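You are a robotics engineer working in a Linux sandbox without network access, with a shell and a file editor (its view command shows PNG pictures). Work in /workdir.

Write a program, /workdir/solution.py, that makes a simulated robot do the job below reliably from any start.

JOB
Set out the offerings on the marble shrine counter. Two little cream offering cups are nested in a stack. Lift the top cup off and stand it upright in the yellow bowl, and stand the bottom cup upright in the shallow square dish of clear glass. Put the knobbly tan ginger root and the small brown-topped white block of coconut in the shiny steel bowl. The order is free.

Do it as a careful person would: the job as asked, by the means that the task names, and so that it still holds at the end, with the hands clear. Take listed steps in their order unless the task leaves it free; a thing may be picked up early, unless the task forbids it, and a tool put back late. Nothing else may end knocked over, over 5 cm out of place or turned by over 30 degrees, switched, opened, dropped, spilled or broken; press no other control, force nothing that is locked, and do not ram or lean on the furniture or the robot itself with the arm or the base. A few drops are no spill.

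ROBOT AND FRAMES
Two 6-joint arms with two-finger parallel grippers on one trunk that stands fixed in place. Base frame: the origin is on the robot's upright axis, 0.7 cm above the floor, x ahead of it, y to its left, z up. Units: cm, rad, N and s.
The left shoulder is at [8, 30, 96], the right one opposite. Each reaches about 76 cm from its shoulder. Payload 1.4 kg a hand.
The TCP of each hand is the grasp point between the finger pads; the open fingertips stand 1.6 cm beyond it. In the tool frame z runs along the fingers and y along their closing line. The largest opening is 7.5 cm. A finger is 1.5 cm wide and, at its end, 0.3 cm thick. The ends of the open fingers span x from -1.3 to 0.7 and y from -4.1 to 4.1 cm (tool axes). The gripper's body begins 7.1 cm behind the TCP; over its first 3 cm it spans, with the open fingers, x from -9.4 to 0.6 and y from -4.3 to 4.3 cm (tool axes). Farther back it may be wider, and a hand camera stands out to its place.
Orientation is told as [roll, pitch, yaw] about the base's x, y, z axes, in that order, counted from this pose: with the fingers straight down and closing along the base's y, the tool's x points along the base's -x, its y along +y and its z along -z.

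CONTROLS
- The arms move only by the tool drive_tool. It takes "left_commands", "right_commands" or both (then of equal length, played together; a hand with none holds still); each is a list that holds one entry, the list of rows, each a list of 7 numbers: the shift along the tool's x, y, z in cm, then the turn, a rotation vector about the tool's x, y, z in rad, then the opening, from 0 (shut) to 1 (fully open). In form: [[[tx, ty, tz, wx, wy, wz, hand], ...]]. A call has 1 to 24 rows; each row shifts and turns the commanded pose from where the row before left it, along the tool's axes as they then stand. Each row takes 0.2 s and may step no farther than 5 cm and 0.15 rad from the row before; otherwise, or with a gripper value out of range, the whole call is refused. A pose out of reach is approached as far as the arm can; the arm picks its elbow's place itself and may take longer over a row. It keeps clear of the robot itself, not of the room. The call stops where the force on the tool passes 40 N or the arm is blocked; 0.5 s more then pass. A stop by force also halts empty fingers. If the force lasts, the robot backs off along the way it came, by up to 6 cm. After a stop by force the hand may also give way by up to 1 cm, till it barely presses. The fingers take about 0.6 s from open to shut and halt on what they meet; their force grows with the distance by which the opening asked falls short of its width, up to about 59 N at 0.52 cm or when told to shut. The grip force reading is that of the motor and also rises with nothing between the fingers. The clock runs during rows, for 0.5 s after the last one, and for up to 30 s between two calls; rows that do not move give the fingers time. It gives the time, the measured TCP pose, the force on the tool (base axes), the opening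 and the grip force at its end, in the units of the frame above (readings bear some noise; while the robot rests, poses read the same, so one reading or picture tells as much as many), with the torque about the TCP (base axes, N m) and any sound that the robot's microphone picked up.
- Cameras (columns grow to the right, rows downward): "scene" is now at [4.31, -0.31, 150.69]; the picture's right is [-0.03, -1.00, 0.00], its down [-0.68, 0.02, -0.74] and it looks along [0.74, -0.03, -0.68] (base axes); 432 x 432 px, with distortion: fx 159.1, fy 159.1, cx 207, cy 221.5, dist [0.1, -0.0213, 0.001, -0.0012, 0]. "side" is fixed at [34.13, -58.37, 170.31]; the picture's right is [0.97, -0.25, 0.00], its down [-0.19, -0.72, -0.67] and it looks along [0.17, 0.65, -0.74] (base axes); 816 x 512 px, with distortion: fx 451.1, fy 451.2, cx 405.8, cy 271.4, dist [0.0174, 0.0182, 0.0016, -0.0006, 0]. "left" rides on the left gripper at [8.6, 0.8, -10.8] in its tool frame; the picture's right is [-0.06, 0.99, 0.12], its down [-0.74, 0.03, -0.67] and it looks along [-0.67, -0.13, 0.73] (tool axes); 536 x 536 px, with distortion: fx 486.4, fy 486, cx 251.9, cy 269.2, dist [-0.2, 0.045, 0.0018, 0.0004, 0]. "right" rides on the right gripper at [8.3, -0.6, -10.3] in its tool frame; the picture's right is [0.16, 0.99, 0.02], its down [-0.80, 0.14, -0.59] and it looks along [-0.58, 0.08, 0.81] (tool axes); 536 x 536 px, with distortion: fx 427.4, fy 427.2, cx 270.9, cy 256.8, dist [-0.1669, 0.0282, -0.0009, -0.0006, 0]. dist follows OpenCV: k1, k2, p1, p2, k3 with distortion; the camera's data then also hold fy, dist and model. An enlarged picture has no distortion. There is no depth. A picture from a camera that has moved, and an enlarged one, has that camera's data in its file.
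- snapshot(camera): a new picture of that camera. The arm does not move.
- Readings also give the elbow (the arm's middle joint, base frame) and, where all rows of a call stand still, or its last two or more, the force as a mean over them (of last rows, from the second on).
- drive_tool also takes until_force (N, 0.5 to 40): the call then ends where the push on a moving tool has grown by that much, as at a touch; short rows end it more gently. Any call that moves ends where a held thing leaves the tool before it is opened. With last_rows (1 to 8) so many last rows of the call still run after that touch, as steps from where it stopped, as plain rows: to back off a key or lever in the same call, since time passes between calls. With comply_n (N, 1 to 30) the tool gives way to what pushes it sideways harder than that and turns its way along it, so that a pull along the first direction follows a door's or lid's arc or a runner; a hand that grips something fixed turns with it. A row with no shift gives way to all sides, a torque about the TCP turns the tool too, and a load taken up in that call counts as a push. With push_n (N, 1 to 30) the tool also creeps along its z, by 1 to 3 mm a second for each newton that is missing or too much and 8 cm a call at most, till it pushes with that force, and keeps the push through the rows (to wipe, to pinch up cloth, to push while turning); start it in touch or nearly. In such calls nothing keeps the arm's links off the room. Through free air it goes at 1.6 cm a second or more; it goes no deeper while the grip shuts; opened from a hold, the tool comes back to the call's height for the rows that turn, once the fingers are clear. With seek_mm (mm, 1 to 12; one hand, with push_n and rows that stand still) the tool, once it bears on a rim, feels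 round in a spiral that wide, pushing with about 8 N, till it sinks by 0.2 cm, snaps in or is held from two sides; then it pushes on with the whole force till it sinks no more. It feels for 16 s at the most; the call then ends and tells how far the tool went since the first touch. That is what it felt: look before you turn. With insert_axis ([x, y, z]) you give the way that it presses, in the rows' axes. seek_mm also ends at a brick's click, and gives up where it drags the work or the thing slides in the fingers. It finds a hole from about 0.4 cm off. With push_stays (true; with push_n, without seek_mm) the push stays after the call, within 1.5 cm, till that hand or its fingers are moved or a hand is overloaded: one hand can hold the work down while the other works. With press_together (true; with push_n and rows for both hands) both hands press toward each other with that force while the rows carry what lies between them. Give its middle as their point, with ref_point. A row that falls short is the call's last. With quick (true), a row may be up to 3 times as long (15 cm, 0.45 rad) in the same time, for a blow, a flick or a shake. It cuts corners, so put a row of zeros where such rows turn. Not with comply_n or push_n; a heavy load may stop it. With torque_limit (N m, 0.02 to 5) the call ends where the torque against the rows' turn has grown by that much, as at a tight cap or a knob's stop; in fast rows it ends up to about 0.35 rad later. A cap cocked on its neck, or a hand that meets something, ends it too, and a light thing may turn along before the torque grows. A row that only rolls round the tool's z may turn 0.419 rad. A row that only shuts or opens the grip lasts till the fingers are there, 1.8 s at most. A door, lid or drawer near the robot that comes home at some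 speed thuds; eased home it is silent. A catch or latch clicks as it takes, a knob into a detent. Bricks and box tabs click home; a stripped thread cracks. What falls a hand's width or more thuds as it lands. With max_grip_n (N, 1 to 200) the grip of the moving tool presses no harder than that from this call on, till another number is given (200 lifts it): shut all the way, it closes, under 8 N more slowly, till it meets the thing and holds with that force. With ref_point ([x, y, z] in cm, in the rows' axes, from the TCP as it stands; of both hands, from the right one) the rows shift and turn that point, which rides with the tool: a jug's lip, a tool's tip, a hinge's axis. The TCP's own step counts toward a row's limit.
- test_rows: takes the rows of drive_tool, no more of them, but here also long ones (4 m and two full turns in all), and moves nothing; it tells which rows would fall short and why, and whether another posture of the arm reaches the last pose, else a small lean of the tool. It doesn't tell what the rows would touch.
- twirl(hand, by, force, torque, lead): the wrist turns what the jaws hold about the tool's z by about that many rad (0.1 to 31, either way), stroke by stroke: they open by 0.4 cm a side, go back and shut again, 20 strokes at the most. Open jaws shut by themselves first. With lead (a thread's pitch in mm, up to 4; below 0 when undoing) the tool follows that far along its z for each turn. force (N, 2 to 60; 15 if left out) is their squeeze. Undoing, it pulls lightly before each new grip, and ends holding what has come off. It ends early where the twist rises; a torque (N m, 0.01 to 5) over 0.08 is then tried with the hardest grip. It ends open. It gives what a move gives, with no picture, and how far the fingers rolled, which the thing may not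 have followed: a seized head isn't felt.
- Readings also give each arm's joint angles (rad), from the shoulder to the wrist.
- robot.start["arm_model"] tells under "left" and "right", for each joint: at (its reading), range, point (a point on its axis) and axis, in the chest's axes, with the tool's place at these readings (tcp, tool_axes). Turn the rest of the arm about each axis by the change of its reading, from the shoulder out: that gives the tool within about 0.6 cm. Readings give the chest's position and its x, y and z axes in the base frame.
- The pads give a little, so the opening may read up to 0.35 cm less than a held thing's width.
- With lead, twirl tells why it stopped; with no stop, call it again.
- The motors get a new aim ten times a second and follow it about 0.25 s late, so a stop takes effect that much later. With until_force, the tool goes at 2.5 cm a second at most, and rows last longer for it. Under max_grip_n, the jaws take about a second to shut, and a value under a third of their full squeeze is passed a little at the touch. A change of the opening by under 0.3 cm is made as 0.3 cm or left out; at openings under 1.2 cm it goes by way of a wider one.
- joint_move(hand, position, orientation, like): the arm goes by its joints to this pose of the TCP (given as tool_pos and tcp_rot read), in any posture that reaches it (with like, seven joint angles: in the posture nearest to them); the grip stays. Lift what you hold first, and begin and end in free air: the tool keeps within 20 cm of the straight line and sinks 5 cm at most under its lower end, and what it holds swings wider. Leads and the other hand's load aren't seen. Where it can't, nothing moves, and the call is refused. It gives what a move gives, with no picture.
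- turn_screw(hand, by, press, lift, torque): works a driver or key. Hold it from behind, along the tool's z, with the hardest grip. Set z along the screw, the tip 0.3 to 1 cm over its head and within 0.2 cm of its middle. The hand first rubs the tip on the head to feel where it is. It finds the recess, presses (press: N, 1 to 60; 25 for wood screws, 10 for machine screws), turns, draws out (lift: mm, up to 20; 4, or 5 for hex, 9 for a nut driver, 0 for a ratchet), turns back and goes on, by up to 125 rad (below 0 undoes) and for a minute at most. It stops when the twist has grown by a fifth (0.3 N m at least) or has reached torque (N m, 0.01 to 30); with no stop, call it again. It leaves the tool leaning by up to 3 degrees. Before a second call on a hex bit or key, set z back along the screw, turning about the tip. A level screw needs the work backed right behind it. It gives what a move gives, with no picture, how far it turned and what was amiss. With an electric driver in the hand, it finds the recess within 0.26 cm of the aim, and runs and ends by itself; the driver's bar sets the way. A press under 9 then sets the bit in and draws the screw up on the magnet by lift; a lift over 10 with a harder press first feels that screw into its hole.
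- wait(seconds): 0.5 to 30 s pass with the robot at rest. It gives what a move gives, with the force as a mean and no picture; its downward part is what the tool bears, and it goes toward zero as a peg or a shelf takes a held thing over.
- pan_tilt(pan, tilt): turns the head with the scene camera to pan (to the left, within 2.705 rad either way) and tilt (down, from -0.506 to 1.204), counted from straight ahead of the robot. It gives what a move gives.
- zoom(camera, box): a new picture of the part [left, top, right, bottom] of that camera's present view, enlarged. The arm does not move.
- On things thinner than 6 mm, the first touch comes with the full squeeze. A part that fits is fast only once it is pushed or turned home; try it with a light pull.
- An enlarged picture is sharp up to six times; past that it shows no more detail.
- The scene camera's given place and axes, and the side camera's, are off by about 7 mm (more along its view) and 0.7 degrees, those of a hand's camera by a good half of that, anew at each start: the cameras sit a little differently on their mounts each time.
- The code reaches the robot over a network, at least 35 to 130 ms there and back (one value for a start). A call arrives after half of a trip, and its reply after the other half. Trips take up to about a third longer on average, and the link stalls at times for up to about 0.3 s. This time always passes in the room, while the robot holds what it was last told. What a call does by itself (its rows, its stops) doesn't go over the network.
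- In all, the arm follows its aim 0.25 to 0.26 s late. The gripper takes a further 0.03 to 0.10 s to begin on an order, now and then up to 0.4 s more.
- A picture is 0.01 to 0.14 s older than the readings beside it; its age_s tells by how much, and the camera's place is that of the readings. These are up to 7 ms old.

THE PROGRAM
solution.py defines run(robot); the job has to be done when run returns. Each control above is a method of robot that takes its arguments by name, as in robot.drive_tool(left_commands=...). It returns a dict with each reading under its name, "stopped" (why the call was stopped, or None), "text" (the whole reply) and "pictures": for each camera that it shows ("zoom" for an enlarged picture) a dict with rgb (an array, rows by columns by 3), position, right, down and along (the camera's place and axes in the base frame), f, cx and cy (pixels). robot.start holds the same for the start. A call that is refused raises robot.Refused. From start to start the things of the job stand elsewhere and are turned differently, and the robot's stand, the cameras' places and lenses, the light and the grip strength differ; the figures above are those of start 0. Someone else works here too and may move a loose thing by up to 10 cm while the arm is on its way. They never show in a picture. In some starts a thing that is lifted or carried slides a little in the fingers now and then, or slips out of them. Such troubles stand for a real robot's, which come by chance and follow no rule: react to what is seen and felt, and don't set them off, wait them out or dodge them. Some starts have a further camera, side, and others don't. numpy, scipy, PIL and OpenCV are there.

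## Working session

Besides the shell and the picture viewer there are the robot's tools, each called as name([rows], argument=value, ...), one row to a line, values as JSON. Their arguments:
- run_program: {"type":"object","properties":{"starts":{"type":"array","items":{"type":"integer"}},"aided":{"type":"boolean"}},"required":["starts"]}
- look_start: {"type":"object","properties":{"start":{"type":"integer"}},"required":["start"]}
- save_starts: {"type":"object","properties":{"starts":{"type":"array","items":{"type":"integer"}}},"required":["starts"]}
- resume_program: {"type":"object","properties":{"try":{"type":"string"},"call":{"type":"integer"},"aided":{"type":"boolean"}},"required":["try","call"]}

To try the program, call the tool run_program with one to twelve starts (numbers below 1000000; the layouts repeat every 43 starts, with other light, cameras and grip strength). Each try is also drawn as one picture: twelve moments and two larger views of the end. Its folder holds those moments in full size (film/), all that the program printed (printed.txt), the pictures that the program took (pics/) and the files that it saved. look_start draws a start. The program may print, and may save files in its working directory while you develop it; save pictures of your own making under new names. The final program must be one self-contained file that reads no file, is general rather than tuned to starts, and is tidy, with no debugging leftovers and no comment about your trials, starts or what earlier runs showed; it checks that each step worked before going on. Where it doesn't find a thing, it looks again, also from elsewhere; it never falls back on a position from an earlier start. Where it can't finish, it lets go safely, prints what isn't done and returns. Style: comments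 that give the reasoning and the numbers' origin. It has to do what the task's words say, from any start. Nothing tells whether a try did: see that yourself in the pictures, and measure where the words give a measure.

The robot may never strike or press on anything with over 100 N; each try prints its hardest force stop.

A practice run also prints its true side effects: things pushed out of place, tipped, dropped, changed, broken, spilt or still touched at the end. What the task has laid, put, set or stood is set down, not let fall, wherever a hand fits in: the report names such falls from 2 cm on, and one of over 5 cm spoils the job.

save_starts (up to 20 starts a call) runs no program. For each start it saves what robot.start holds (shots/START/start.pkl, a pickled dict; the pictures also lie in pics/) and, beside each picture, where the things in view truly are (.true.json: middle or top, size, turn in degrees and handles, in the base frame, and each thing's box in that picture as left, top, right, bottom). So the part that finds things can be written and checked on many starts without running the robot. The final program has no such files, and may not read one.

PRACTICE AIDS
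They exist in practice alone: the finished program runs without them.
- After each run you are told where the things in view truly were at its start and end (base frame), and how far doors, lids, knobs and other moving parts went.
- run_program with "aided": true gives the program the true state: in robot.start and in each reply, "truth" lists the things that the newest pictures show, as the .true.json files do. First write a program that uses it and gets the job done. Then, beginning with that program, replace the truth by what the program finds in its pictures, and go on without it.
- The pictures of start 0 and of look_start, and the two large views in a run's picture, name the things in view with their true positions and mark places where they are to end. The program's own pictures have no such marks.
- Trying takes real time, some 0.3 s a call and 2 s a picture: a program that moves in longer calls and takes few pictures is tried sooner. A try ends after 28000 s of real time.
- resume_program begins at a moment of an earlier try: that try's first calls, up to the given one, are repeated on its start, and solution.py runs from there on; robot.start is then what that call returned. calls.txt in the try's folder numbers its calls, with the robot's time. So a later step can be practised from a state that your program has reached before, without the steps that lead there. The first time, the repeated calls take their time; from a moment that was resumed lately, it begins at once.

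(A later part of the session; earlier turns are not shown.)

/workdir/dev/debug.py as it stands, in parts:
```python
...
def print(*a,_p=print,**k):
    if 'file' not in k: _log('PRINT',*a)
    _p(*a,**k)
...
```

```bash
cd /workdir/dev; wc -l parts/*.py; cat parts/60_job.py
```

```text
    98 parts/00_head.py
   118 parts/10_picture.py
   280 parts/20_shapes.py
   268 parts/30_survey.py
   321 parts/40_arm.py
   254 parts/50_plan.py
   542 parts/60_job.py
  1881 total
# ------------------------------------------------------------------- the job

TRIES = 12  # moves for each thing: a cup that slips and topples takes up to four, and may do so again
HALT = 7.0  # the cost of setting a thing down on the way: that of a cup that is let go 1.4 cm too high
# Distances of a bowl from the nearer arm's swivel: up to the first a hand reaches its floor; beyond the
# second it would stop 2 cm short, so the bowl is drawn nearer for the while.
HANDY, FAR = 62.0, 71.0
ASTRAY = 4.3  # a bowl has to end within 5 cm of its place; this allows for the error of sight


class Scene:
    """What stands where on the counter, as the head camera last saw it."""

    def __init__(self, robot, arms):
        self.robot, self.arms = robot, arms
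        self.wide = Picture.of(robot.snapshot(camera="scene")["pictures"]["scene"])
        # One picture gives no distances: the top is first taken to be as high as the shoulders,
        # and then moved along the sight lines till the two bowls come out at their size.
        z, eye = arms[0].base[2], self.wide.position[2]
        yaw = counter_heading(self.wide, bearing(self.wide.axes[:, 2]), z)
        self.counter = find_counter([self.wide], yaw, z, 3, arms)
        pictures = self.enlargements()
        survey = Survey(pictures, self.counter, arms)
        bowls = [survey.find(kind, self.counter.middle) for kind in BOWLS]
        scale = np.mean([max(found, key=lambda bowl: bowl.score).scale for found in bowls if found] or [1.0])
        self.counter = find_counter(pictures, yaw, eye - (eye - z) / scale, 8, arms)
        # While the cups are nested, "top cup" stands for the stack and there is no "bottom cup".
        self.things = {kind: Thing(kind, self.counter.middle) for kind in (*VESSELS, *FOODS)}
        self.things["top cup"] = Thing("stack", self.counter.middle)
        self.missing = set(self.things)  # those whose place isn't known, or that are in a hand
        self.ornaments, self.chart, self.first = [], None, None
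        self.review(pictures)

    def enlargements(self, middles=np.linspace(-SPAN, SPAN, 6), reach=SURROUND + 1):
        """Enlarged pictures of the stretches of the counter that lie within `reach` cm of these middles."""
        counter, pictures = self.counter, []
        for along in middles:
            corners = [counter.leftward * (along + aside) + counter.inward * depth + counter.z * UP
                       for aside in (-reach, reach) for depth in (counter.front - 6, counter.back + 8)]
            uv = self.wide.project(np.array(corners)).clip(0, self.wide.rgb.shape[1::-1])
            if np.ptp(uv, axis=0).min() > 12:
                box = np.r_[uv.min(0), uv.max(0)].astype(int).tolist()
                pictures.append(Picture.of(self.robot.zoom(camera="scene", box=box)["pictures"]["zoom"]))
        return pictures

    def known(self, *but):
        return [thing for name, thing in self.things.items() if name not in (*but, *self.missing)]

    def vessel_round(self, thing):
        """The name of the vessel that a thing is in, or None."""
        for name in VESSELS.keys() - self.missing:
            vessel = self.things[name]
            if vessel.shape.radii(vessel.inward(thing.middle)) < vessel.shape.top[-2, 0] - 1:
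                return name
        return None

    def is_home(self, name):
        if name not in self.things or name not in HOMES or name in self.missing:
            return False
        return self.vessel_round(self.things[name]) == HOMES[name] and (name in FOODS or self.things[name].upright)

    def review(self, pictures=None, handled=None):
        """Look over the whole counter, with the arms out of the way, and find everything anew.

        A thing that was `handled` but not delivered may now rest in another way, so it is searched for afresh.
        """
        survey = Survey(pictures or self.enlargements(), self.counter, self.arms, self.first)
        self.first = self.first or survey
        # The best known go first, so that a lost cup isn't taken for its twin.
        order = sorted(self.things, key=lambda name: 0.5 if name == handled else name in self.missing)
        self.missing |= {handled} - {None}
        if "top cup" in self.missing and "bottom cup" in self.things:
            self.check_nesting(survey)
        for name in order:
            if name in self.things:
                self.seek(survey, name)
        self.ornaments = survey.ornaments(self.known())
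        self.chart = survey.chart(self.known())

    def glance(self, place, sought=None, but=None):
        """Look past the arm at what stands about a place, for someone may have moved it. Is `sought` seen?"""
        survey = Survey(self.enlargements([place @ self.counter.leftward], 24), self.counter, self.arms, self.first)
        seen = {}
        for name, thing in self.things.items():
            watched = name not in (but, *self.missing) and not self.is_home(name) and survey.edges.shows(thing)
            # The arm's shadow weakens an outline, so here three quarters of the usual score will do.
            if name == sought or watched and survey.refit(thing).score < 0.75:
                seen[name] = self.seek(survey, name)
                if name in self.missing:
                    raise Setback(f"the {VESSELS.get(name, name)} is no longer where it was")
        return seen.get(sought)

    def check_nesting(self, survey):
        """A top cup that is lost may have dropped back into the other."""
        cup = self.things["bottom cup"]
        stack = survey.refit(Thing("stack", cup.place, cup.axes, cup.scale))
        if stack.score > max(1, survey.refit(cup).score):
            del self.things["bottom cup"]
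            self.things["top cup"] = stack
            self.missing -= {"top cup", "bottom cup"}

    def candidates(self, survey, name):
        """Lists of matches for a thing: first those at its last place, then those anywhere."""
        last = self.things[name]
        if name not in self.missing:
            vessel = name in HOMES and self.vessel_round(last)
            yield survey.find_in(last.kind, self.things[vessel]) if vessel else [survey.refit(last)]
        found = survey.find(last.kind, last.middle, self.known(name) + self.ornaments)
        if last.kind in RESTS:
            taken = {self.vessel_round(other) for other in self.known(name) if other.kind == last.kind}
            for vessel in VESSELS.keys() - taken - self.missing:
                found += survey.find_in(last.kind, self.things[vessel])
        # If both cups are lost, a match goes to the one that was last seen nearer to it.
        rivals = [self.things[other] for other in self.missing - {name} if self.things[other].kind == last.kind]
        yield [thing for thing in found
               if all(length(thing.middle - last.middle) < length(thing.middle - rival.middle) for rival in rivals)]

    def seek(self, survey, name):
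        """Find a thing anew, and tell whether it is seen. If not, it is missing, unless its place is hidden.

        A score of 1 is enough for a match, and one of 1.1 to look no farther.
        """
        last, found = self.things[name], []

        def merit(thing):  # a match as and where the thing was counts for more than a stray one
            expected = thing.upright == last.upright and length(thing.middle - last.middle) < 2
            return thing.score + 0.25 * (expected and name not in self.missing) - 0.1 * (not thing.upright)

        for matches in self.candidates(survey, name):
            found += matches
            if any(thing.score > 1.1 for thing in found):
                break
        best = max(found, key=merit, default=None)
        # A bowl's wall may hide what is behind it, and a food that was let go in it; a cup in it must show.
        excused = (name not in self.missing and not (last.kind == "cup" and self.vessel_round(last))
                   and not survey.edges.shows(last, self.known(name)))
        if best and (best.score > 1.1 if excused else merit(best) > 1):
            self.things[name] = best
            self.missing.discard(name)
            return True
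        if not excused:
            self.missing.add(name)
        return False

    def spots_in_home(self, name, arm):
        """Places for a thing on its vessel's floor, and what each costs."""
        home = self.things[HOMES[name]]
        way = bearing(home.place - arm.base)
        if name in FOODS:  # to one side, so that both lie on the floor; in a far bowl, on the near slope
            short, aside = combinations((-1.2, 0, 1.2, 2.2, 3.0, 3.6, 4.2), (-1.6, 0, 1.6))
            costs = 0.05 * short ** 2 + 1.2 * ((aside == 0) & (short < 2))
        else:
            room = home.shape.top[1, 0] * home.scale - SHAPES["cup"].wall[0, 0]
            short, aside = combinations(np.array([-0.5, -0.25, 0, 0.25, 0.5, 0.75, 0.95]) * room, [0.0])
            costs = 3 * (short / room) ** 2
        spots = (home.at_height(home.shape.floor) - short[:, None] * heading(way)
                 + aside[:, None] * heading(way + np.pi / 2))
        return spots, costs

    def reach_to(self, places):
        return np.min([length((places - arm.base - arm.shift) * LEVEL) for arm in self.arms], 0)

    def spots_for_bowl(self, name, origin=None):
        """Places to which a bowl has a free way, and what each costs: handy ones, or those near its `origin`."""
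        bowl = self.things[name]
        steps, turns = combinations(np.arange(4, 13, 2) if origin is None else np.arange(1.5, 4, 0.75),
                                    np.radians(np.arange(-60, 61, 15)))
        spots = (bowl.place if origin is None else origin) - steps[:, None] * heading(self.counter.yaw + turns)
        costs = (np.maximum(self.reach_to(spots) - HANDY, 0) / 3) ** 2 if origin is None else (steps / 3) ** 2
        rims = bowl.rim()[:, None] + np.array([0.5, 1])[:, None, None, None] * (spots - bowl.place)
        others = [other for other in self.known(name) + self.ornaments if self.vessel_round(other) != name]
        gaps = np.min([other.distance(rims * LEVEL + (other.place[2] + 1) * UP) for other in others], (0, 1, 2))
        costs += np.maximum(4 - gaps, 0) ** 2 + np.where((gaps > 1) & self.counter.covers(spots, 5), 0, np.inf)
        best = np.argsort(costs)[:14]
        return spots[best], costs[best]

    def free_spots(self, arms, near):
        """Bare places on the counter, in the head's view, that these arms reach well, and what each costs."""
        counter, obstacles = self.counter, self.known() + self.ornaments
        # They stay about the things of the job, for a white ornament farther off may have gone unnoticed.
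        ends = [thing.place @ counter.leftward for thing in self.things.values()]
        along, depth = combinations(np.arange(min(ends) - 15, max(ends) + 15, 2.5),
                                    np.arange(counter.front + 6, counter.back - 6, 2.5))
        spots = along[:, None] * counter.leftward + depth[:, None] * counter.inward + counter.z * UP
        sight_lines = spots + np.linspace(0, 10, 4)[:, None, None] * unit(self.wide.position - spots)
        gaps = np.min([thing.distance(sight_lines) for thing in obstacles], (0, 1))
        costs = 0.01 * length(spots - near) + np.maximum(5.5 - gaps, 0) ** 2
        for arm in arms:
            axes = orientation(bearing(spots - arm.base), 42 * DEGREE)
            costs += Planner(arm, counter, obstacles).strain(spots + 2.2 * UP, axes, FULL_OPENING).clip(0, 30)
            costs += (np.maximum(length(spots - arm.base) - 50, 0) / 6) ** 2
        best = np.argsort(costs)[:4]
        return spots[best], costs[best]


class Job:
    """The steps of the work. One arm moves at a time, while the other is folded."""

    def __init__(self, robot):
        self.arms = [Arm(robot, hand) for hand in SIDES]
        self.troubles = Setback, robot.Refused
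        for arm in self.arms:
            # The hands start below the top and near its edge: they come straight up, then fold.
            position, axes = arm.pose()
            raised = np.array([min(position[0], 37.5), position[1], max(position[2], 100.5)])
            arm.follow([arm.joints(raised, axes), arm.folded()])
        self.scene = Scene(robot, self.arms)
        self.origins = {}  # where the bowls stood that were drawn nearer

    def planner(self, arm, *but):
        return Planner(arm, self.scene.counter, self.scene.known(*but) + self.scene.ornaments)

    def confirm(self, arm, name, doubt=0.35):
        """Look from the hand: is the thing within about `doubt` cm of its place? If so, that is refined.

        Gives None where the counter's edge or another thing hides it, so that the hand can't tell.
        """
        edges, thing = arm.look(self.scene.chart), self.scene.things[name]
        eye = edges.picture.position
        if eye[2] < self.scene.counter.z:
            return None
        nearer = [other for other in self.scene.known(name, "glass")
                  if length(other.middle - eye) - other.shape.radius < length(thing.middle - eye)]
        yaw = 0.08 if thing.kind in FOODS or not thing.upright else 0.02 * thing.shape.square
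        seen = Edges(edges.picture, edges.hidden | covered(edges.picture, nearer)).fit(
            thing, shift=(doubt, doubt, 0.1), twist=(0, 0, yaw), soft=6)
        # Veins alone match under a third of an outline; of a part of one, they may match half.
        if not Edges(edges.picture, ~edges.picture.valid).shows(thing, nearer) and seen.score < 0.55:
            return None
        if seen.score < 0.33:
            return False
        too_high = (seen.place - thing.place) * UP  # it stands on the counter, so this is the hand's error
        arm.shift = arm.shift - too_high
        self.scene.things[name] = seen.moved(-too_high)
        return True

    def sight(self, arm, name, doubt):
        """A thing's place as the hand's camera refines it; the step ends if the thing has gone."""
        if self.confirm(arm, name, doubt) is False:
            raise Setback(f"the {VESSELS.get(name, name)} is no longer where it was")
        return self.scene.things[name]

    def descend(self, arm, name, offset, axes):
        """Come down to `offset` from a thing's place, by sight. Gives the thing."""
        thing = self.scene.things[name]
        for _ in range(4):
            arm.settle(arm.nearest(thing.place + offset, axes))
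            # From down here the camera sees the flat foods edge-on, which tells little but their height.
            thing = self.sight(arm, name, 0.05 if name in FOODS else 0.15)
            if length(thing.place + offset - arm.pose()[0]) < (0.25 if thing.kind == "stack" else 0.35):
                break
        return thing

    def pick(self, arm, name, grasp, spots):
        """Take a thing up, with a grasp that suits the spots where it is to go."""
< truncated lines 264-273 >
...g = self.pinch(arm, name, grasp, grasp.position - thing.place)
        position, axes = arm.pose()
        scene.things[name] = lifted(thing)
        scene.missing.add(name)
        if thing.kind == "stack":
            scene.things["bottom cup"] = Thing("cup", thing.place, thing.axes, thing.scale)
            self.part_cups(arm)
        arm.follow([arm.nearest(position + rise * UP, axes) for rise in (2, 4.2)], pace=1.0)  # over a cup's rim
        arm.look(scene.chart)

    def pinch(self, arm, name, grasp, offset):
        """Shut the fingers on a thing at `offset` from its place; on the stack, till they sit right. Gives the thing."""
        self.sight(arm, name, 0.25)
        for _ in range(5):
            if arm.held:
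                arm.release()
            thing = self.descend(arm, name, offset, grasp.axes)
            if not arm.take(lifted(thing), grasp.width):
                raise Setback(f"the fingers missed the {name}")
            if thing.kind != "stack" or self.holds_top_cup(arm, thing):
                break
        return thing

    def holds_top_cup(self, arm, stack):
        """Are the shut fingertips seen well below the top rim, yet not past the other, 1.2 cm below it?

        The arm may tremble by half a centimetre while the fingers move. The tips' last millimetre is rounded off.
        """
        position, axes = arm.pose()
        picture = arm.photo().moved(position, axes)
        seen = Edges(picture, ~picture.valid).fit(stack, (0.25, 0.25, 0.3), (0.03, 0.03, 0), soft=5)
        return 0.7 < (seen.at_height(4.8) - position - axes @ CORNER)[2] < 1.3

    def part_cups(self, arm):
        """Nested cups cling, and jam anew if they tilt. So the top one rises in three small stages, till its
        foot is at the other's rim, and halts at each till the other is seen to stand on the counter."""
        (position, axes), lower = arm.pose(), self.scene.things["bottom cup"]
        for rise in (0.8, 1.6, 2.5):
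            for _ in range(8):
                arm.settle(arm.nearest(position + rise * UP, axes), 0.2, 4)
                arm.pause(2.5)
                picture = arm.photo().moved(*arm.pose())
                edges = Edges(picture, ~picture.valid)
                seen = max((edges.fit(lower.moved(height * UP), (0.25, 0.25, 0.1), (0.04, 0.04, 0), soft=4)
                            for height in np.arange(0, rise + 0.1, 0.4)), key=lambda cup: cup.score)
                # A cup that hangs askew, or has slid aside, matches no better than the veins do.
                plain = seen.score > 0.38
                # A clinging cup has risen with the hand; the fit's errors grow as the camera rises.
                clings = plain and seen.middle[2] > lower.middle[2] + 0.22 + 0.13 * rise
                if plain and not clings and seen.axes[2, 2] > np.cos(2 * rise * DEGREE):
                    break
            if clings:
                arm.settle(arm.nearest(position, axes), 0.2, 2)
                arm.release()
                raise Setback("the cups don't come apart")

    def landing(self, arm, spots):
        landing = self.planner(arm).landing(arm.held, arm.width(), *spots)
        if landing.position is None:
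            raise Setback(f"the {arm.hand} hand can't set its load down there")
        return landing

    def bring_home(self, arm, name):
        """Carry the load over its vessel, checking from before it and from above that it is still there."""
        scene, home = self.scene, HOMES[name]
        last_seen = np.full(3, np.inf)
        for rise in (1, 3, 5, 7):  # from higher up, the load hides less of the vessel
            landing, vessel = self.landing(arm, scene.spots_in_home(name, arm)), scene.things[home]
            self.planner(arm).go_to_see(landing.above + rise * UP, landing.axes, 11)
            seen = self.confirm(arm, home) or scene.glance(vessel.place, home)
            if not seen or length(scene.things[home].place - vessel.place) > 1.5:
                continue
            # From above, little of the vessel may be in view; then a second look from here decides.
            unmoved, last_seen = length(scene.things[home].place - last_seen) < 1, scene.things[home].place
            self.planner(arm).go(arm.nearest(landing.above, landing.axes))
            if self.confirm(arm, home, 0.25) or unmoved:
                return self.set_down(arm, name, self.landing(arm, scene.spots_in_home(name, arm)))
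        raise Setback(f"the {VESSELS[home]} is no longer where it was")

    def put_on_counter(self, arm, name, spots):
        landing = self.landing(arm, spots)
        self.planner(arm).go(arm.nearest(landing.above + UP, landing.axes))
        arm.look(self.scene.chart)
        self.set_down(arm, name, self.landing(arm, spots))

    def set_down(self, arm, name, landing):
        """Lower the load, let go and rise.

        A cup is lowered till it is felt to stand. The bowls are light and tip if their wall is pressed, so
        a food, or a cup whose stand the hand can't reach, is taken to its place by sight alone.
        """
        arm.settle(arm.nearest(landing.position + 1.2 * UP, landing.axes), 0.2, 2)
        if name in FOODS or landing.fall > 0.5:
            arm.settle(arm.nearest(landing.position + 0.1 * UP, landing.axes), 0.2, 2)
        else:
            arm.touch_down(landing.position, landing.axes, 0.3 if landing.fall else 1.5)
        self.scene.things[name] = arm.load().levelled(landing.spot[2])
        self.scene.missing.discard(name)
        arm.release()
        way_up = np.linspace(arm.pose()[0], landing.above, 3)[1:]
        arm.follow([arm.nearest(place, landing.axes) for place in way_up], pace=1.2)

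    def plan(self, name):
        """The grasp and the arm for a thing, and the spots on the counter if it is to halt there first."""
        scene, thing = self.scene, self.scene.things[name]
        first, last = (min(self.arms, key=lambda arm: length(end.place - arm.base))
                       for end in (thing, scene.things[HOMES[name]]))

        def option(arm, start, halt=None, surcharge=0.0):
            cost, grasp = self.planner(arm, name).transfer(start, *(halt or scene.spots_in_home(name, arm)))
            return cost + surcharge, grasp, arm, halt

        if name in FOODS or thing.upright:
            options = [option(arm, thing) for arm in self.arms]
            if min(cost for cost, *_ in options) > HALT:
                # The arm that is nearer to the thing may pass it to the one that is nearer to its vessel.
                halt, load = scene.free_spots({first, last}, thing.place), lifted(thing)
                onward = option(last, load.moved(halt[0][0] - load.underside))[0]
                options.append(option(first, thing, halt, min(onward, 99) + HALT))
        else:  # near its shoulder and the counter's edge, a hand can tilt most either way to stand a cup up
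            options = [option(arm, thing, scene.free_spots([arm], arm.base), HALT * (arm is not last))
                       for arm in self.arms]
        _, grasp, arm, halt = min(options, key=lambda plan: plan[0])
        if not grasp:
            raise Setback(f"there is no way to take the {name}")
        return grasp, arm, halt

    def move(self, name):
        """Take a thing home, or a step toward it, and see from the head how that went."""
        grasp, arm, halt = self.plan(name)
        scene, delivered = self.scene, False
        try:
            self.pick(arm, name, grasp, halt or scene.spots_in_home(name, arm))
            if halt:
                self.put_on_counter(arm, name, halt)
            else:
                self.bring_home(arm, name)
                delivered = True
        except self.troubles as trouble:
            print(f"Moving the {name}: {trouble}.")
            if name in scene.missing:  # the search for it begins under the hand
                scene.things[name] = scene.things[name].moved(arm.pose()[0] - scene.things[name].middle)
            self.back_off(arm, name)
        self.fold(arm)
        scene.review(handled=None if delivered else name)

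    def haul_plan(self, arm, name, origin):
        contents = [other for other, thing in self.scene.things.items() if self.scene.vessel_round(thing) == name]
        return self.planner(arm, name, *contents).haul(self.scene.things[name], *self.scene.spots_for_bowl(name, origin))

    def move_bowl(self, name, origin=None):
        """Draw a bowl nearer, or put it back by its `origin`, and see from the head how that went."""
        (_, poses), arm = min(((self.haul_plan(arm, name, origin), arm) for arm in self.arms), key=lambda p: p[0][0])
        if not poses:
            raise Setback(f"there is no way to move the {VESSELS[name]}")
        try:
            arm.opening = RIM_OPENING
            self.planner(arm).go_to_see(poses[0][0] + 7 * UP, poses[0][1], 7)
            bowl = self.sight(arm, name, 0.35)
            self.scene.glance(bowl.place, but=name)
            if not (poses := self.haul_plan(arm, name, origin)[1]):  # only now is the hand's error known
                raise Setback(f"the {arm.hand} hand doesn't reach it")
            self.origins.setdefault(name, bowl.place)
            self.haul(arm, name, [(position - bowl.place, axes) for position, axes in poses])
        except self.troubles as trouble:
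            print(f"Moving the {VESSELS[name]}: {trouble}.")
            self.back_off(arm, name)
        self.fold(arm)
        self.scene.review()

    def haul(self, arm, name, poses):
        """Pinch a bowl's rim and take it, a centimetre up, through these poses, which count from its place."""
        (offset, axes), (last_offset, last_axes) = poses[0], poses[-1]
        self.planner(arm).go(arm.nearest(self.scene.things[name].place + offset + 4 * up_the_pads(axes), axes))
        self.sight(arm, name, 0.25)
        bowl = self.descend(arm, name, offset, axes)
        try:
            arm.grip(0)
            if not 0.2 < arm.width() < 2:  # the wall and its curve keep the pads about 1 cm apart
                raise Setback("the fingers missed its rim")
            arm.follow([arm.nearest(bowl.place + offset + UP, axes) for offset, axes in poses], pace=0.7)
            arm.settle(arm.nearest(bowl.place + last_offset, last_axes), 0.2, 3)
            self.scene.things[name] = bowl.moved((last_offset - offset) * LEVEL)
        finally:
            arm.release(RIM_OPENING)
            position, axes = arm.pose()
            arm.follow([arm.nearest(position + rise * up_the_pads(axes), axes) for rise in (2, 4)], pace=1.2)

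    def back_off(self, arm, name):
        """Leave a step that failed: set the load down on bare marble, and rise over all that is loose."""
        for _ in range(2):
            if arm.held:
                with contextlib.suppress(*self.troubles):
                    self.put_on_counter(arm, name, self.scene.free_spots([arm], arm.pose()[0]))
        with contextlib.suppress(*self.troubles):
            if arm.held:
                arm.release()
            position, axes = arm.pose()
            rise = max(self.scene.counter.z + 11 - position[2], 0)
            arm.follow([arm.nearest(position + share * rise * UP, axes) for share in (0.3, 0.6, 1)], 1.5)

    def fold(self, arm):
        """Bring an arm out of the head's view and the other arm's way."""
        for _ in range(3):
            with contextlib.suppress(*self.troubles):
                self.planner(arm).go(arm.folded())
                break
            self.back_off(arm, None)
        arm.trim = np.zeros(6)

    def search(self, names):
        """Look again for things that aren't seen: from the head, then all round from each hand."""
        scene = self.scene
        scene.review()
        for arm in self.arms:
            for aside in (-50, 0, 50):  # a hand's camera spans 60 degrees
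                if names & scene.missing:
                    survey = self.hand_survey(arm, scene.counter.yaw + SIDES[arm.hand] * aside * DEGREE)
                    for name in names & scene.missing:
                        scene.seek(survey, name)
            self.fold(arm)
        if lost := sorted(VESSELS.get(name, name) for name in names & scene.missing):
            raise Setback(f"no camera shows the {' or the '.join(lost)}")

    def hand_survey(self, arm, yaw):
        """The counter as a hand sees it toward this heading, from a height that clears all but the pagodas."""
        counter = self.scene.counter
        post = arm.base * LEVEL + 33 * counter.inward + (counter.z + 18) * UP
        arm.opening = FULL_OPENING
        self.planner(arm).go(arm.nearest(post, orientation(yaw, 30 * DEGREE)))
        edges = arm.look(self.scene.chart)
        grazing = slant(unit(edges.picture.rays(edges.picture.pixels()))) > 62 * DEGREE
        edges.picture.valid = ~grow(edges.hidden | grazing, 6)
        return Survey([edges.picture], counter, [other for other in self.arms if other is not arm])

    def work(self):
        """Move whatever isn't seen at home, the least tried first, so that one thing can make room for another.

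        Bowls that were drawn nearer are put back last.
        """
        scene, tries = self.scene, dict.fromkeys([*HOMES, *BOWLS], 0)
        while True:
            undone = [name for name in HOMES if not scene.is_home(name)]
            astray = [name for name, place in self.origins.items() if length(scene.things[name].place - place) > ASTRAY]
            ready = [name for name in undone + astray if name in scene.things and tries[name] < TRIES]
            if not ready:
                break
            name = min(ready, key=lambda name: (name in BOWLS, tries[name]))
            home = HOMES.get(name, name)
            try:
                if lost := {name, home} & scene.missing:
                    self.search(lost)
                elif name in BOWLS:
                    self.move_bowl(name, self.origins[name])
                elif home in BOWLS and scene.reach_to(scene.things[home].place) > FAR and tries[home] < TRIES // 3:
                    self.move_bowl(name := home)
                else:
                    self.move(name)
                tries[name] += 1
            except self.troubles as trouble:
                print(f"Moving the {VESSELS.get(name, name)}: {trouble}.")
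                tries[name] += TRIES // 3  # nothing was moved, so a fourth such try would tell nothing new
                for arm in self.arms:
                    self.fold(arm)
                scene.review()
        for name in undone:
            print(f"Not done: the {name} isn't seen in the {VESSELS[HOMES[name]]}.")
        for name in astray:
            print(f"Not done: the {VESSELS[name]} isn't back in its place.")


def run(robot):
    try:
        job = Job(robot)
    except (Setback, robot.Refused) as trouble:
        print(f"Nothing is done, for the counter couldn't be looked over: {trouble}.")
    else:
        job.work()
```

```bash
cd /workdir/runs; python3 -c "
from PIL import Image
fs=['075_start42/h012.jpg','075_start85/h012.jpg','075_start85/h015.jpg','075_start85/h018.jpg','075_start128/h012.jpg','075_start194/h012.jpg']
ims=[Image.open(f) for f in fs]
print([i.size for i in ims])
W=Image.new('RGB',(536*3,536*2))
for k,i in enumerate(ims): W.paste(i.resize((536,536)),(536*(k%3),536*(k//3)))
W.save('/tmp/m.png')"
```

```text
[(536, 536), (536, 536), (536, 536), (536, 536), (536, 536), (536, 536)]
```

View /tmp/m.png

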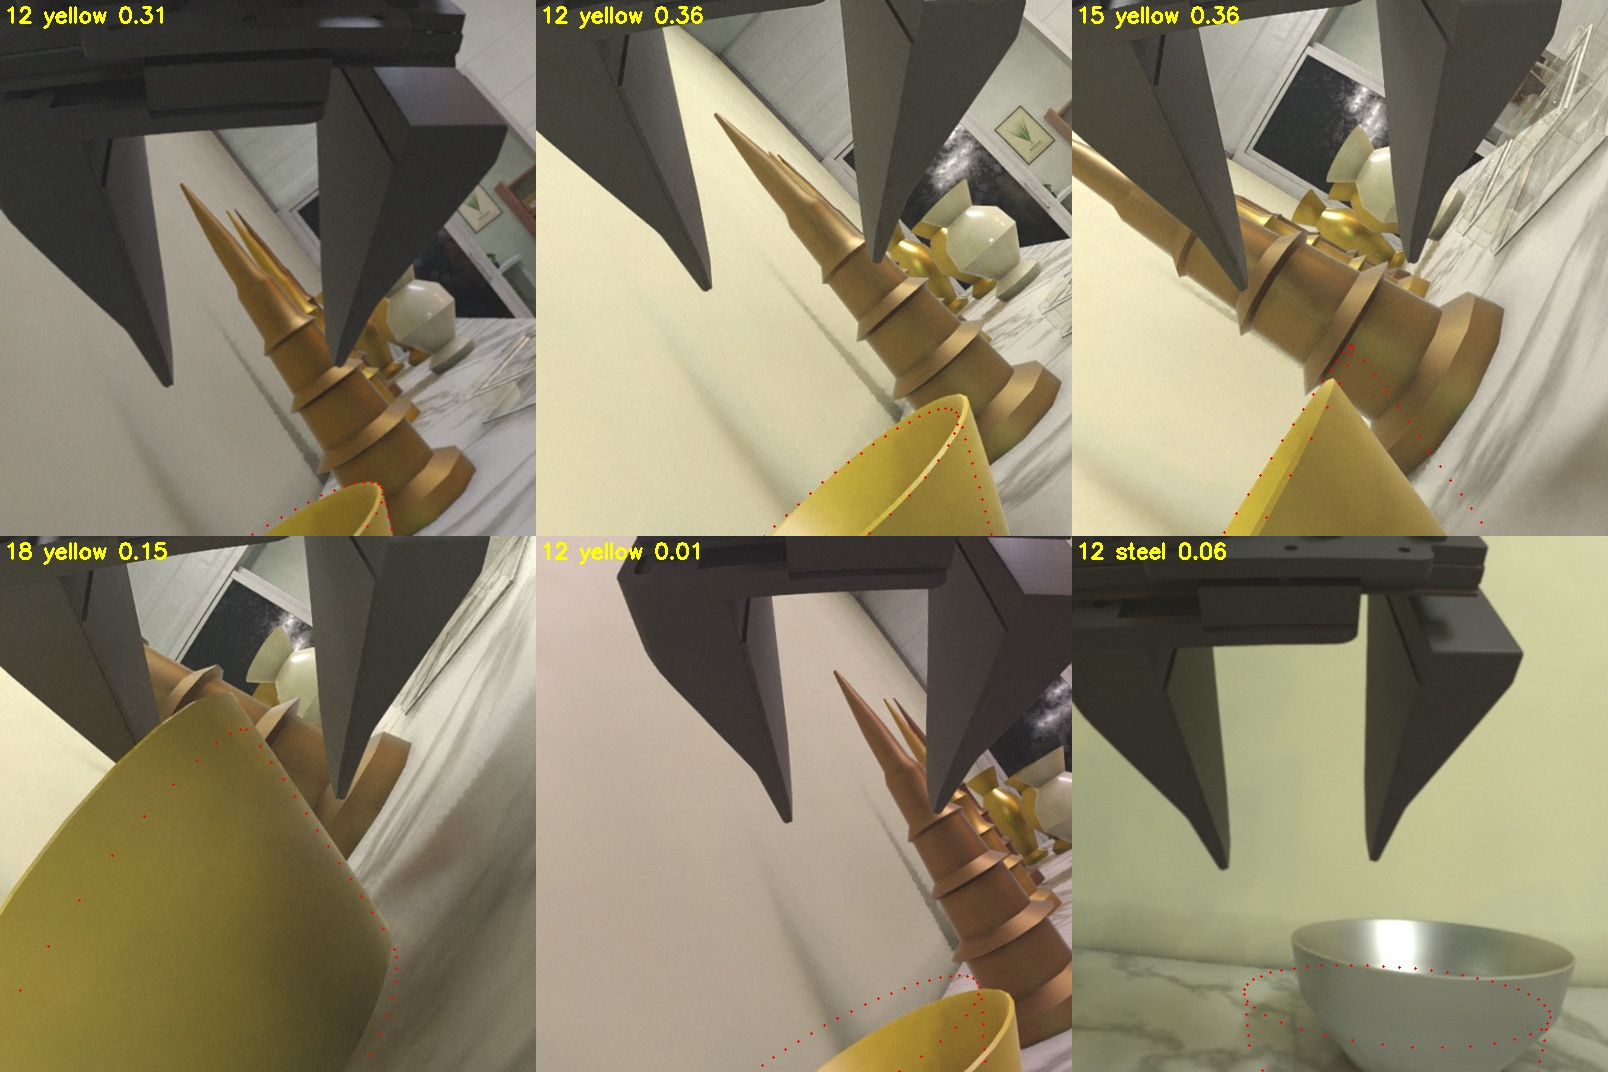

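```bash
cd /workdir/dev; cat parts/50_plan.py
```

```text
# ------------------------------------------------------------------ planning

# Poses are ranked by costs, scaled so that 1 is as bad as letting a cup go 2 mm above its stand.
FLATTEST = 71 * DEGREE  # tilted farther from straight down, a hand at a low thing sees no marble
RIM_OPENING = 4.5  # round a bowl's wall: room for its curve, and for a good centimetre of error either way
Grasp = namedtuple("Grasp", "cost position axes opening width held")
Landing = namedtuple("Landing", "cost position axes fall spot above")  # above: where the load clears the rim


def grips(thing):
    """Ways to pinch a thing: (point, its height over the fingertips, closing angle or None, width, cost)."""
    if thing.kind == "stack":
        # 1.2 cm of the top cup stand out, and the fingertips must stay above the lower rim.
        return [(thing.at_height(4.8), 0.95, None, CUP_WIDTH, 0.0)]
    if thing.kind == "cup" and thing.axes[2, 2] < -0.5:  # on its head: by its waist or, in a bowl, by its foot
        return [(thing.middle, 0.7, None, 4.3, 0.0), (thing.at_height(0.5), 0.7, None, 3.4, 3.0)]
    if thing.kind == "cup" and not thing.upright:  # by foot and mouth, which serves only to move it nearer
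        return [(thing.middle + 0.5 * UP, 0.4, bearing(thing.axes[:, 2]), 3.5, 30.0)]
    if thing.kind == "cup":
        # The deeper the pinch, the farther the cup can slide in it before it is lost; so a shallow one is
        # taken only where the hand wouldn't otherwise reach, or would have to let go a centimetre higher.
        return [(thing.at_height(3.6), depth, None, CUP_WIDTH, cost)
                for depth, cost in ((2.9, 0.0), (2.3, 1.5), (1.7, 6.0), (0.85, 7.5))]
    along = bearing(thing.axes[:, int(abs(thing.axes[2, 0]) > 0.5)])  # its longest level axis
    if thing.kind == "coconut":
        return [(thing.middle, 0.45, closing, np.ptp(thing.surface @ heading(closing)), cost)
                for closing, cost in ((along + np.pi / 2, 0.0), (along, 0.2))]
    # The ginger: across its waist, or else by its ends, which leaves the fingers little room in the bowl.
    return [(thing.middle, 0.75, along + np.pi / 2, 3.0, 0.0), (thing.middle, 0.75, along, 5.9, 2.0)]


def pinches(thing, way):
    """Families of tool poses that pinch a thing: (tilts to it, positions, axes, width, opening, costs)."""
    if thing.kind == "cup" and not thing.upright and thing.axes[2, 2] > -0.5:
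        # On its side: across its rim or its waist, from any side that is free, with the pads' tips.
        tilts, sides = combinations(np.arange(-20, 131, 5) * DEGREE, np.arange(0, 360, 4) * DEGREE)
        axes = thing.axes @ orientation(sides, tilts)
        slants = slant(axes[..., 2])
        costs = np.where(slants < FLATTEST, 3 * (slants - 30 * DEGREE) ** 2, np.inf)
        for height, width, play, cost in ((3.6, CUP_WIDTH, 1.8, 0), (3.6, CUP_WIDTH, 1.0, 2), (1.4, 4.0, 1.4, 3)):
            yield tilts, thing.at_height(height) - axes @ (-0.25, 0, 0.9), axes, width, width + play, cost + costs
    for point, depth, closing, width, cost in grips(thing):
        tilts, yaws = combinations(np.arange(14 * DEGREE, FLATTEST, 2 * DEGREE), way + np.arange(-80, 81, 4) * DEGREE)
        # How far the pads have to turn the thing's ends as they shut, cm.
        askew = 0 * yaws if closing is None else np.abs((yaws - closing) % np.pi - np.pi / 2) * width
        axes = orientation(yaws, tilts)
        # The point goes in the middle of the stretch that the pads have at its height.
        ahead = np.clip(depth / np.tan(2 * tilts), -0.4, 0.6)
        positions = point - depth * UP - ahead[:, None] * heading(yaws) - axes @ CORNER
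        costs = np.where(askew < 1.6, cost + (askew / 0.7) ** 2 + (tilts - 40 * DEGREE) ** 2, np.inf)
        yield tilts, positions, axes, width, min(width + (1.8 if closing is None else 2.8), FULL_OPENING), costs


def rim_pinches(bowl, way, lean):
    """Tool poses that pinch a bowl's rim at either side, with the pads leaning out by `lean` more than its wall."""
    (lower_radius, lower), (radius, height) = bowl.shape.wall[-2:]
    sides, tilts = np.radians(combinations(np.r_[-96:-39:8, 40:97:8], np.r_[40:60:5, 60:73:3]))
    outward = way + np.pi + sides
    flare = np.arctan2(radius - lower_radius, height - lower)
    axes = turn((flare + lean) * heading(outward + np.pi / 2)) @ orientation(outward + np.sign(sides) * np.pi / 2, tilts)
    points = bowl.at_height(height) + bowl.scale * (radius + bowl.shape.top[-2, 0]) / 2 * heading(outward)
    return points + 0.4 * axes[..., 0], axes  # the fingertips are then 1.5 cm or more below the rim


def attitudes(held, way, in_vessel):
    """Tool axes in which an arm that points this way may let go of a load, and what each costs."""
    if held.kind in FOODS:
        yaws, tilts = combinations(np.radians(np.arange(-45, 46, 15)), np.radians(np.r_[18:48:6, 48:79:3]))
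        return orientation(way + yaws, tilts), (tilts - 45 * DEGREE) ** 2
    upright = np.arctan2(-held.axes[0, 2], -held.axes[2, 2])  # the hand's tilt at which the cup is upright
    leans = np.arange(-9, 10, 3) if in_vessel else np.arange(-27, 28, 9)
    yaws, tilts = combinations(np.radians(np.arange(-45, 46, 15)), upright + np.radians(leans))
    axes = orientation(way + yaws, tilts)
    if not in_vessel:
        yaws, tilts, rolls = np.radians(combinations((-30, 0, 30), range(20, 61, 10), range(-100, 101, 20)))
        axes = np.vstack([axes, orientation(way + yaws, tilts) @ turn(rolls[:, None] * UP)])
    # By its shape, a cup rocks back onto its foot from up to 39 degrees, and falls onto its side from up
    # to 128. A fallen cup that can't be stood up at one go is laid down crosswise to the arm, for from
    # there a quarter roll of the wrist does it.
    mouths = axes @ held.axes[:, 2]
    leans, asides = slant(-mouths) / DEGREE, np.abs(bearing(mouths @ turn(way * UP))) / DEGREE
    costs = np.where(leans < 39, (leans / 7) ** 2, 25 + ((leans - 75) / 15) ** 2 + ((asides - 80) / 20) ** 2)
    costs += (np.maximum(slant(axes[..., 2]) - FLATTEST, 0) / 0.15) ** 2
    foot_free = abs(held.axes[1, 2]) < 0.5
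    steady = foot_free & (leans < 28) | (leans > 65) & (leans < 120)
    return axes[steady], costs[steady]


def lifted(thing):
    """What comes along when this thing is pinched and lifted."""
    return Thing("cup", thing.at_height(1.2), thing.axes, thing.scale) if thing.kind == "stack" else thing


class Planner:
    """Chooses poses and ways for one arm among the things that it must not touch."""

    def __init__(self, arm, counter, obstacles):
        self.arm, self.counter, self.obstacles = arm, counter, obstacles

    def clearance(self, joints, width, load=None):
        """Least gap to the surroundings: of the fingers (with their load), and of the rest."""
        centres, radii = self.arm.balls(joints, width)
        if load:
            positions, axes = self.arm.pose_at(joints)
            centres = np.concatenate([centres, positions[:, None] + load.surface @ axes.transpose(0, 2, 1)], 1)
            radii = np.r_[radii, np.zeros(len(load.surface))]
        gaps = self.counter.distance(centres)
        for thing in self.obstacles:
            near = ((centres[..., :2] - thing.place[:2]) ** 2).sum(-1) < (thing.shape.radius + 8) ** 2
            gaps[near] = np.minimum(gaps[near], thing.distance(centres[near]))
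        gaps -= radii
        return gaps[:, radii == 0].min(1), gaps[:, radii > 0].min(1)

    def strain(self, positions, axes, width):
        """A cost for standing at these poses: infinite out of reach or in touch, small where at ease.

        At ease, gaps are some three times the doubt of a place, the wrist is straight and the elbow bent.
        """
        cost = np.full(len(positions), np.inf)
        able = self.arm.reaches(positions, axes)
        if able.any():
            joints = self.arm.joints(positions[able], axes[able])
            fingers, rest = self.clearance(joints, width)
            ease = (np.maximum(1.2 - rest, 0) ** 2 + 3 * np.maximum(0.8 - fingers, 0) ** 2
                    + 0.4 * joints[:, 4] ** 2 + 8 * np.maximum(LOWEST[2] + 0.4 - joints[:, 2], 0) ** 2)
            cost[able] = np.where(np.minimum(fingers, rest) > 0.15, ease, np.inf)
        return cost

    def grasps(self, thing):
        """The best grasp for each way of pinching and each tilt, cheapest first."""
        found = []
        for tilts, positions, axes, width, opening, costs in pinches(thing, bearing(thing.place - self.arm.base)):
            sight_lines = np.linspace(positions + axes @ self.arm.lens, thing.middle, 9)[:-2]
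            sight_gaps = np.min([other.distance(sight_lines) for other in self.obstacles], (0, 1))
            costs = costs + self.strain(positions, axes, opening) + (1.5 - sight_gaps).clip(0, 1.5)
            for tilt in np.unique(tilts[np.isfinite(costs)]):
                i = np.argmin(np.where(tilts == tilt, costs, np.inf))
                held = lifted(thing).seen_from(positions[i], axes[i])
                found.append(Grasp(costs[i], positions[i], axes[i], opening, width, held))
        return sorted(found, key=lambda grasp: grasp.cost)

    def landing(self, held, width, spots, spot_costs):
        """The best pose to let go of a load over one of these spots; its cost is infinite if there is none."""
        axes, costs = attitudes(held, bearing(spots.mean(0) - self.arm.base), spots[0, 2] > self.counter.z + 0.1)
        how, which = combinations(np.arange(len(axes)), np.arange(len(spots)))
        axes = axes[how]
        positions = spots[which] - axes @ held.middle
        points = positions[:, None] + held.surface @ axes.transpose(0, 2, 1)
        floor, rim = np.full(points.shape[:2], self.counter.z), self.counter.z + 1
        for thing in self.obstacles:
            if length(spots - thing.place).min() < 8:
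                floor, rim = np.maximum(floor, thing.top_under(points)), max(rim, thing.surface[:, 2].max())
        aboves = positions + (rim + 1.5 - points[..., 2].min(1))[:, None] * UP
        positions[:, 2] += (floor - points[..., 2]).max(1)
        slides = (positions + axes @ held.middle - spots[which])[:, 2] - held.shape.height / 2
        # A food that is laid on a bowl's slope only slides down it, which is gentler than a free fall.
        per_slide, per_fall = (5.0, 5.0) if held.kind == "cup" else (1.6, 2.0)
        costs = costs[how] + spot_costs[which] + per_slide * slides
        best = Landing(np.inf, None, None, None, None, None)
        for fall in np.arange(0, 4.5, 0.2):  # where the hand doesn't fit in it stops short, by under 5 cm
            # The last two of those 5 cm are kept for errors of sight and reach, if that can be done.
            dropped = costs + per_fall * fall + 4 * np.maximum(slides + fall - 3.0, 0) ** 2
            worth = np.flatnonzero((dropped < best.cost) & (slides + fall < 5.0))
            totals = dropped[worth] + self.strain(positions[worth] + fall * UP, axes[worth],
                                                  opening_to_release(held, width))
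            if len(worth) and totals.min() < best.cost:
                i = worth[np.argmin(totals)]
                best = Landing(totals.min(), positions[i] + fall * UP, axes[i], fall, spots[which[i]], aboves[i])
        return best

    def transfer(self, thing, spots, spot_costs):
        """The grasp that goes best with a landing on one of these spots: (cost, grasp)."""
        best = np.inf, None
        for grasp in self.grasps(thing):
            if grasp.cost + 0.3 > best[0]:  # no later one can be notably better
                break
            landing = self.landing(grasp.held, grasp.width, spots, spot_costs)
            if grasp.cost + landing.cost < best[0]:
                best = grasp.cost + landing.cost, grasp
        return best

    def rim_holds(self, bowl, way):
        """Costs, positions and axes of the pinches of a bowl's rim, each with the least lean that serves.

        Leaning pads tip the bowl up by as much, but swing the camera off the counter, so the arm stretches farther.
        """
        leans = np.radians(np.arange(0, 37, 6))
        positions, axes = map(np.array, zip(*(rim_pinches(bowl, way, lean) for lean in leans)))
        costs = np.array([self.strain(*poses, RIM_OPENING) for poses in zip(positions, axes)])
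        costs += (leans[:, None] / (20 * DEGREE)) ** 2
        best = costs.argmin(0), np.arange(costs.shape[1])
        return costs[best], positions[best], axes[best]

    def haul(self, bowl, spots, spot_costs):
        """The best way to move a bowl to one of these spots: (cost, tool poses at its start, middle and end)."""
        way, best = bearing(bowl.place - self.arm.base), (np.inf, None)
        start = self.rim_holds(bowl, way)
        for spot, spot_cost in zip(spots, spot_costs):
            holds = [start] + [self.rim_holds(bowl.moved(share * (spot - bowl.place)), way) for share in (0.5, 1)]
            totals = spot_cost + sum(costs for costs, _, _ in holds)
            i = np.argmin(totals)
            if totals[i] < best[0]:
                best = totals[i], [(positions[i], axes[i]) for _, positions, axes in holds]
        return best

    def go_to_see(self, position, axes, back):
        """Go for a look at `position` from about `back` cm before it, steeply enough to see much marble."""
        yaw, width = bearing(axes[:, 1]) - np.pi / 2, max(self.arm.opening, self.arm.width())
        tilt = np.clip(np.arctan2(axes[:, 2] @ heading(yaw), -axes[2, 2]), 14 * DEGREE, 42 * DEGREE)
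        backs, rises = combinations(np.linspace(back, 0, 5), np.arange(0, 10.0, 1.5))
        positions = position - backs[:, None] * heading(yaw) + rises[:, None] * UP
        joints = np.array([self.arm.nearest(p, orientation(yaw, tilt)) for p in positions])
        gaps = np.minimum(*self.clearance(joints, width, self.arm.held))
        costs = rises - backs + 20 * np.maximum((1.5 if self.arm.located else 3.0) - gaps, 0)
        if self.arm.held:  # if it slips, it is to land on the counter
            costs += 20 * np.maximum(self.counter.front + 6 - positions @ self.counter.inward, 0)
        self.go(joints[np.argmin(costs)])

    def route(self, goal, width):
        """Joint waypoints to the goal: the shortest way, up and back as need be, that keeps clear."""
        arm, ends = self.arm, np.array([self.arm.aim, goal])
        end_places, end_axes = arm.pose_at(ends)
        end_gaps = np.minimum(*self.clearance(ends, width, arm.held))
        margin = 1.8 if arm.located else 3.0  # for sag and cut corners, and at first for the readings' error

        def leg_cost(start, end):
            joints = np.linspace(start, end, 2 + int(np.abs(end - start).max() / 0.04))
            places = arm.pose_at(joints)[0]
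            # Near its ends, a way need be no clearer than they are.
            wanted = np.minimum(margin, (end_gaps + 0.2 * length(places[:, None] - end_places)).min(1) - 0.1)
            lack = np.maximum(wanted - np.minimum(*self.clearance(joints, width, arm.held)), 0).max()
            if arm.held:
                lack += 0.1 * np.maximum(self.counter.front + 4 - places @ self.counter.inward, 0).mean()
            return length(np.diff(places, axis=0)).sum() + 40 * lack

        offsets = list(itertools.product((0, 3, 6, 10, 15), (0, 6, 13, 22)))
        firsts, lasts = ([arm.nearest(place + rise * UP - back * heading(end[0]), axes) for rise, back in offsets
                          if length((place - arm.base) * LEVEL) - back > 20 or not back]
                         for end, place, axes in zip(ends, end_places, end_axes))
        firsts = [(leg_cost(ends[0], joints), arm.pose_at(joints)[0], joints) for joints in firsts]
        lasts = [(leg_cost(joints, ends[1]), arm.pose_at(joints)[0], joints) for joints in lasts]
        pairs = [(a[0] + b[0], length(a[1] - b[1]), a[2], b[2]) for a in firsts for b in lasts]
        best, way = np.inf, None
        for cost, span, first, last in sorted(pairs, key=lambda pair: pair[0] + pair[1]):
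            if cost + span < best - 0.5:
                cost += leg_cost(first, last)
                if cost < best:
                    best, way = cost, [first, last, goal]
        return way

    def go(self, goal):
        self.arm.follow(self.route(goal, max(self.arm.opening, self.arm.width())))
```

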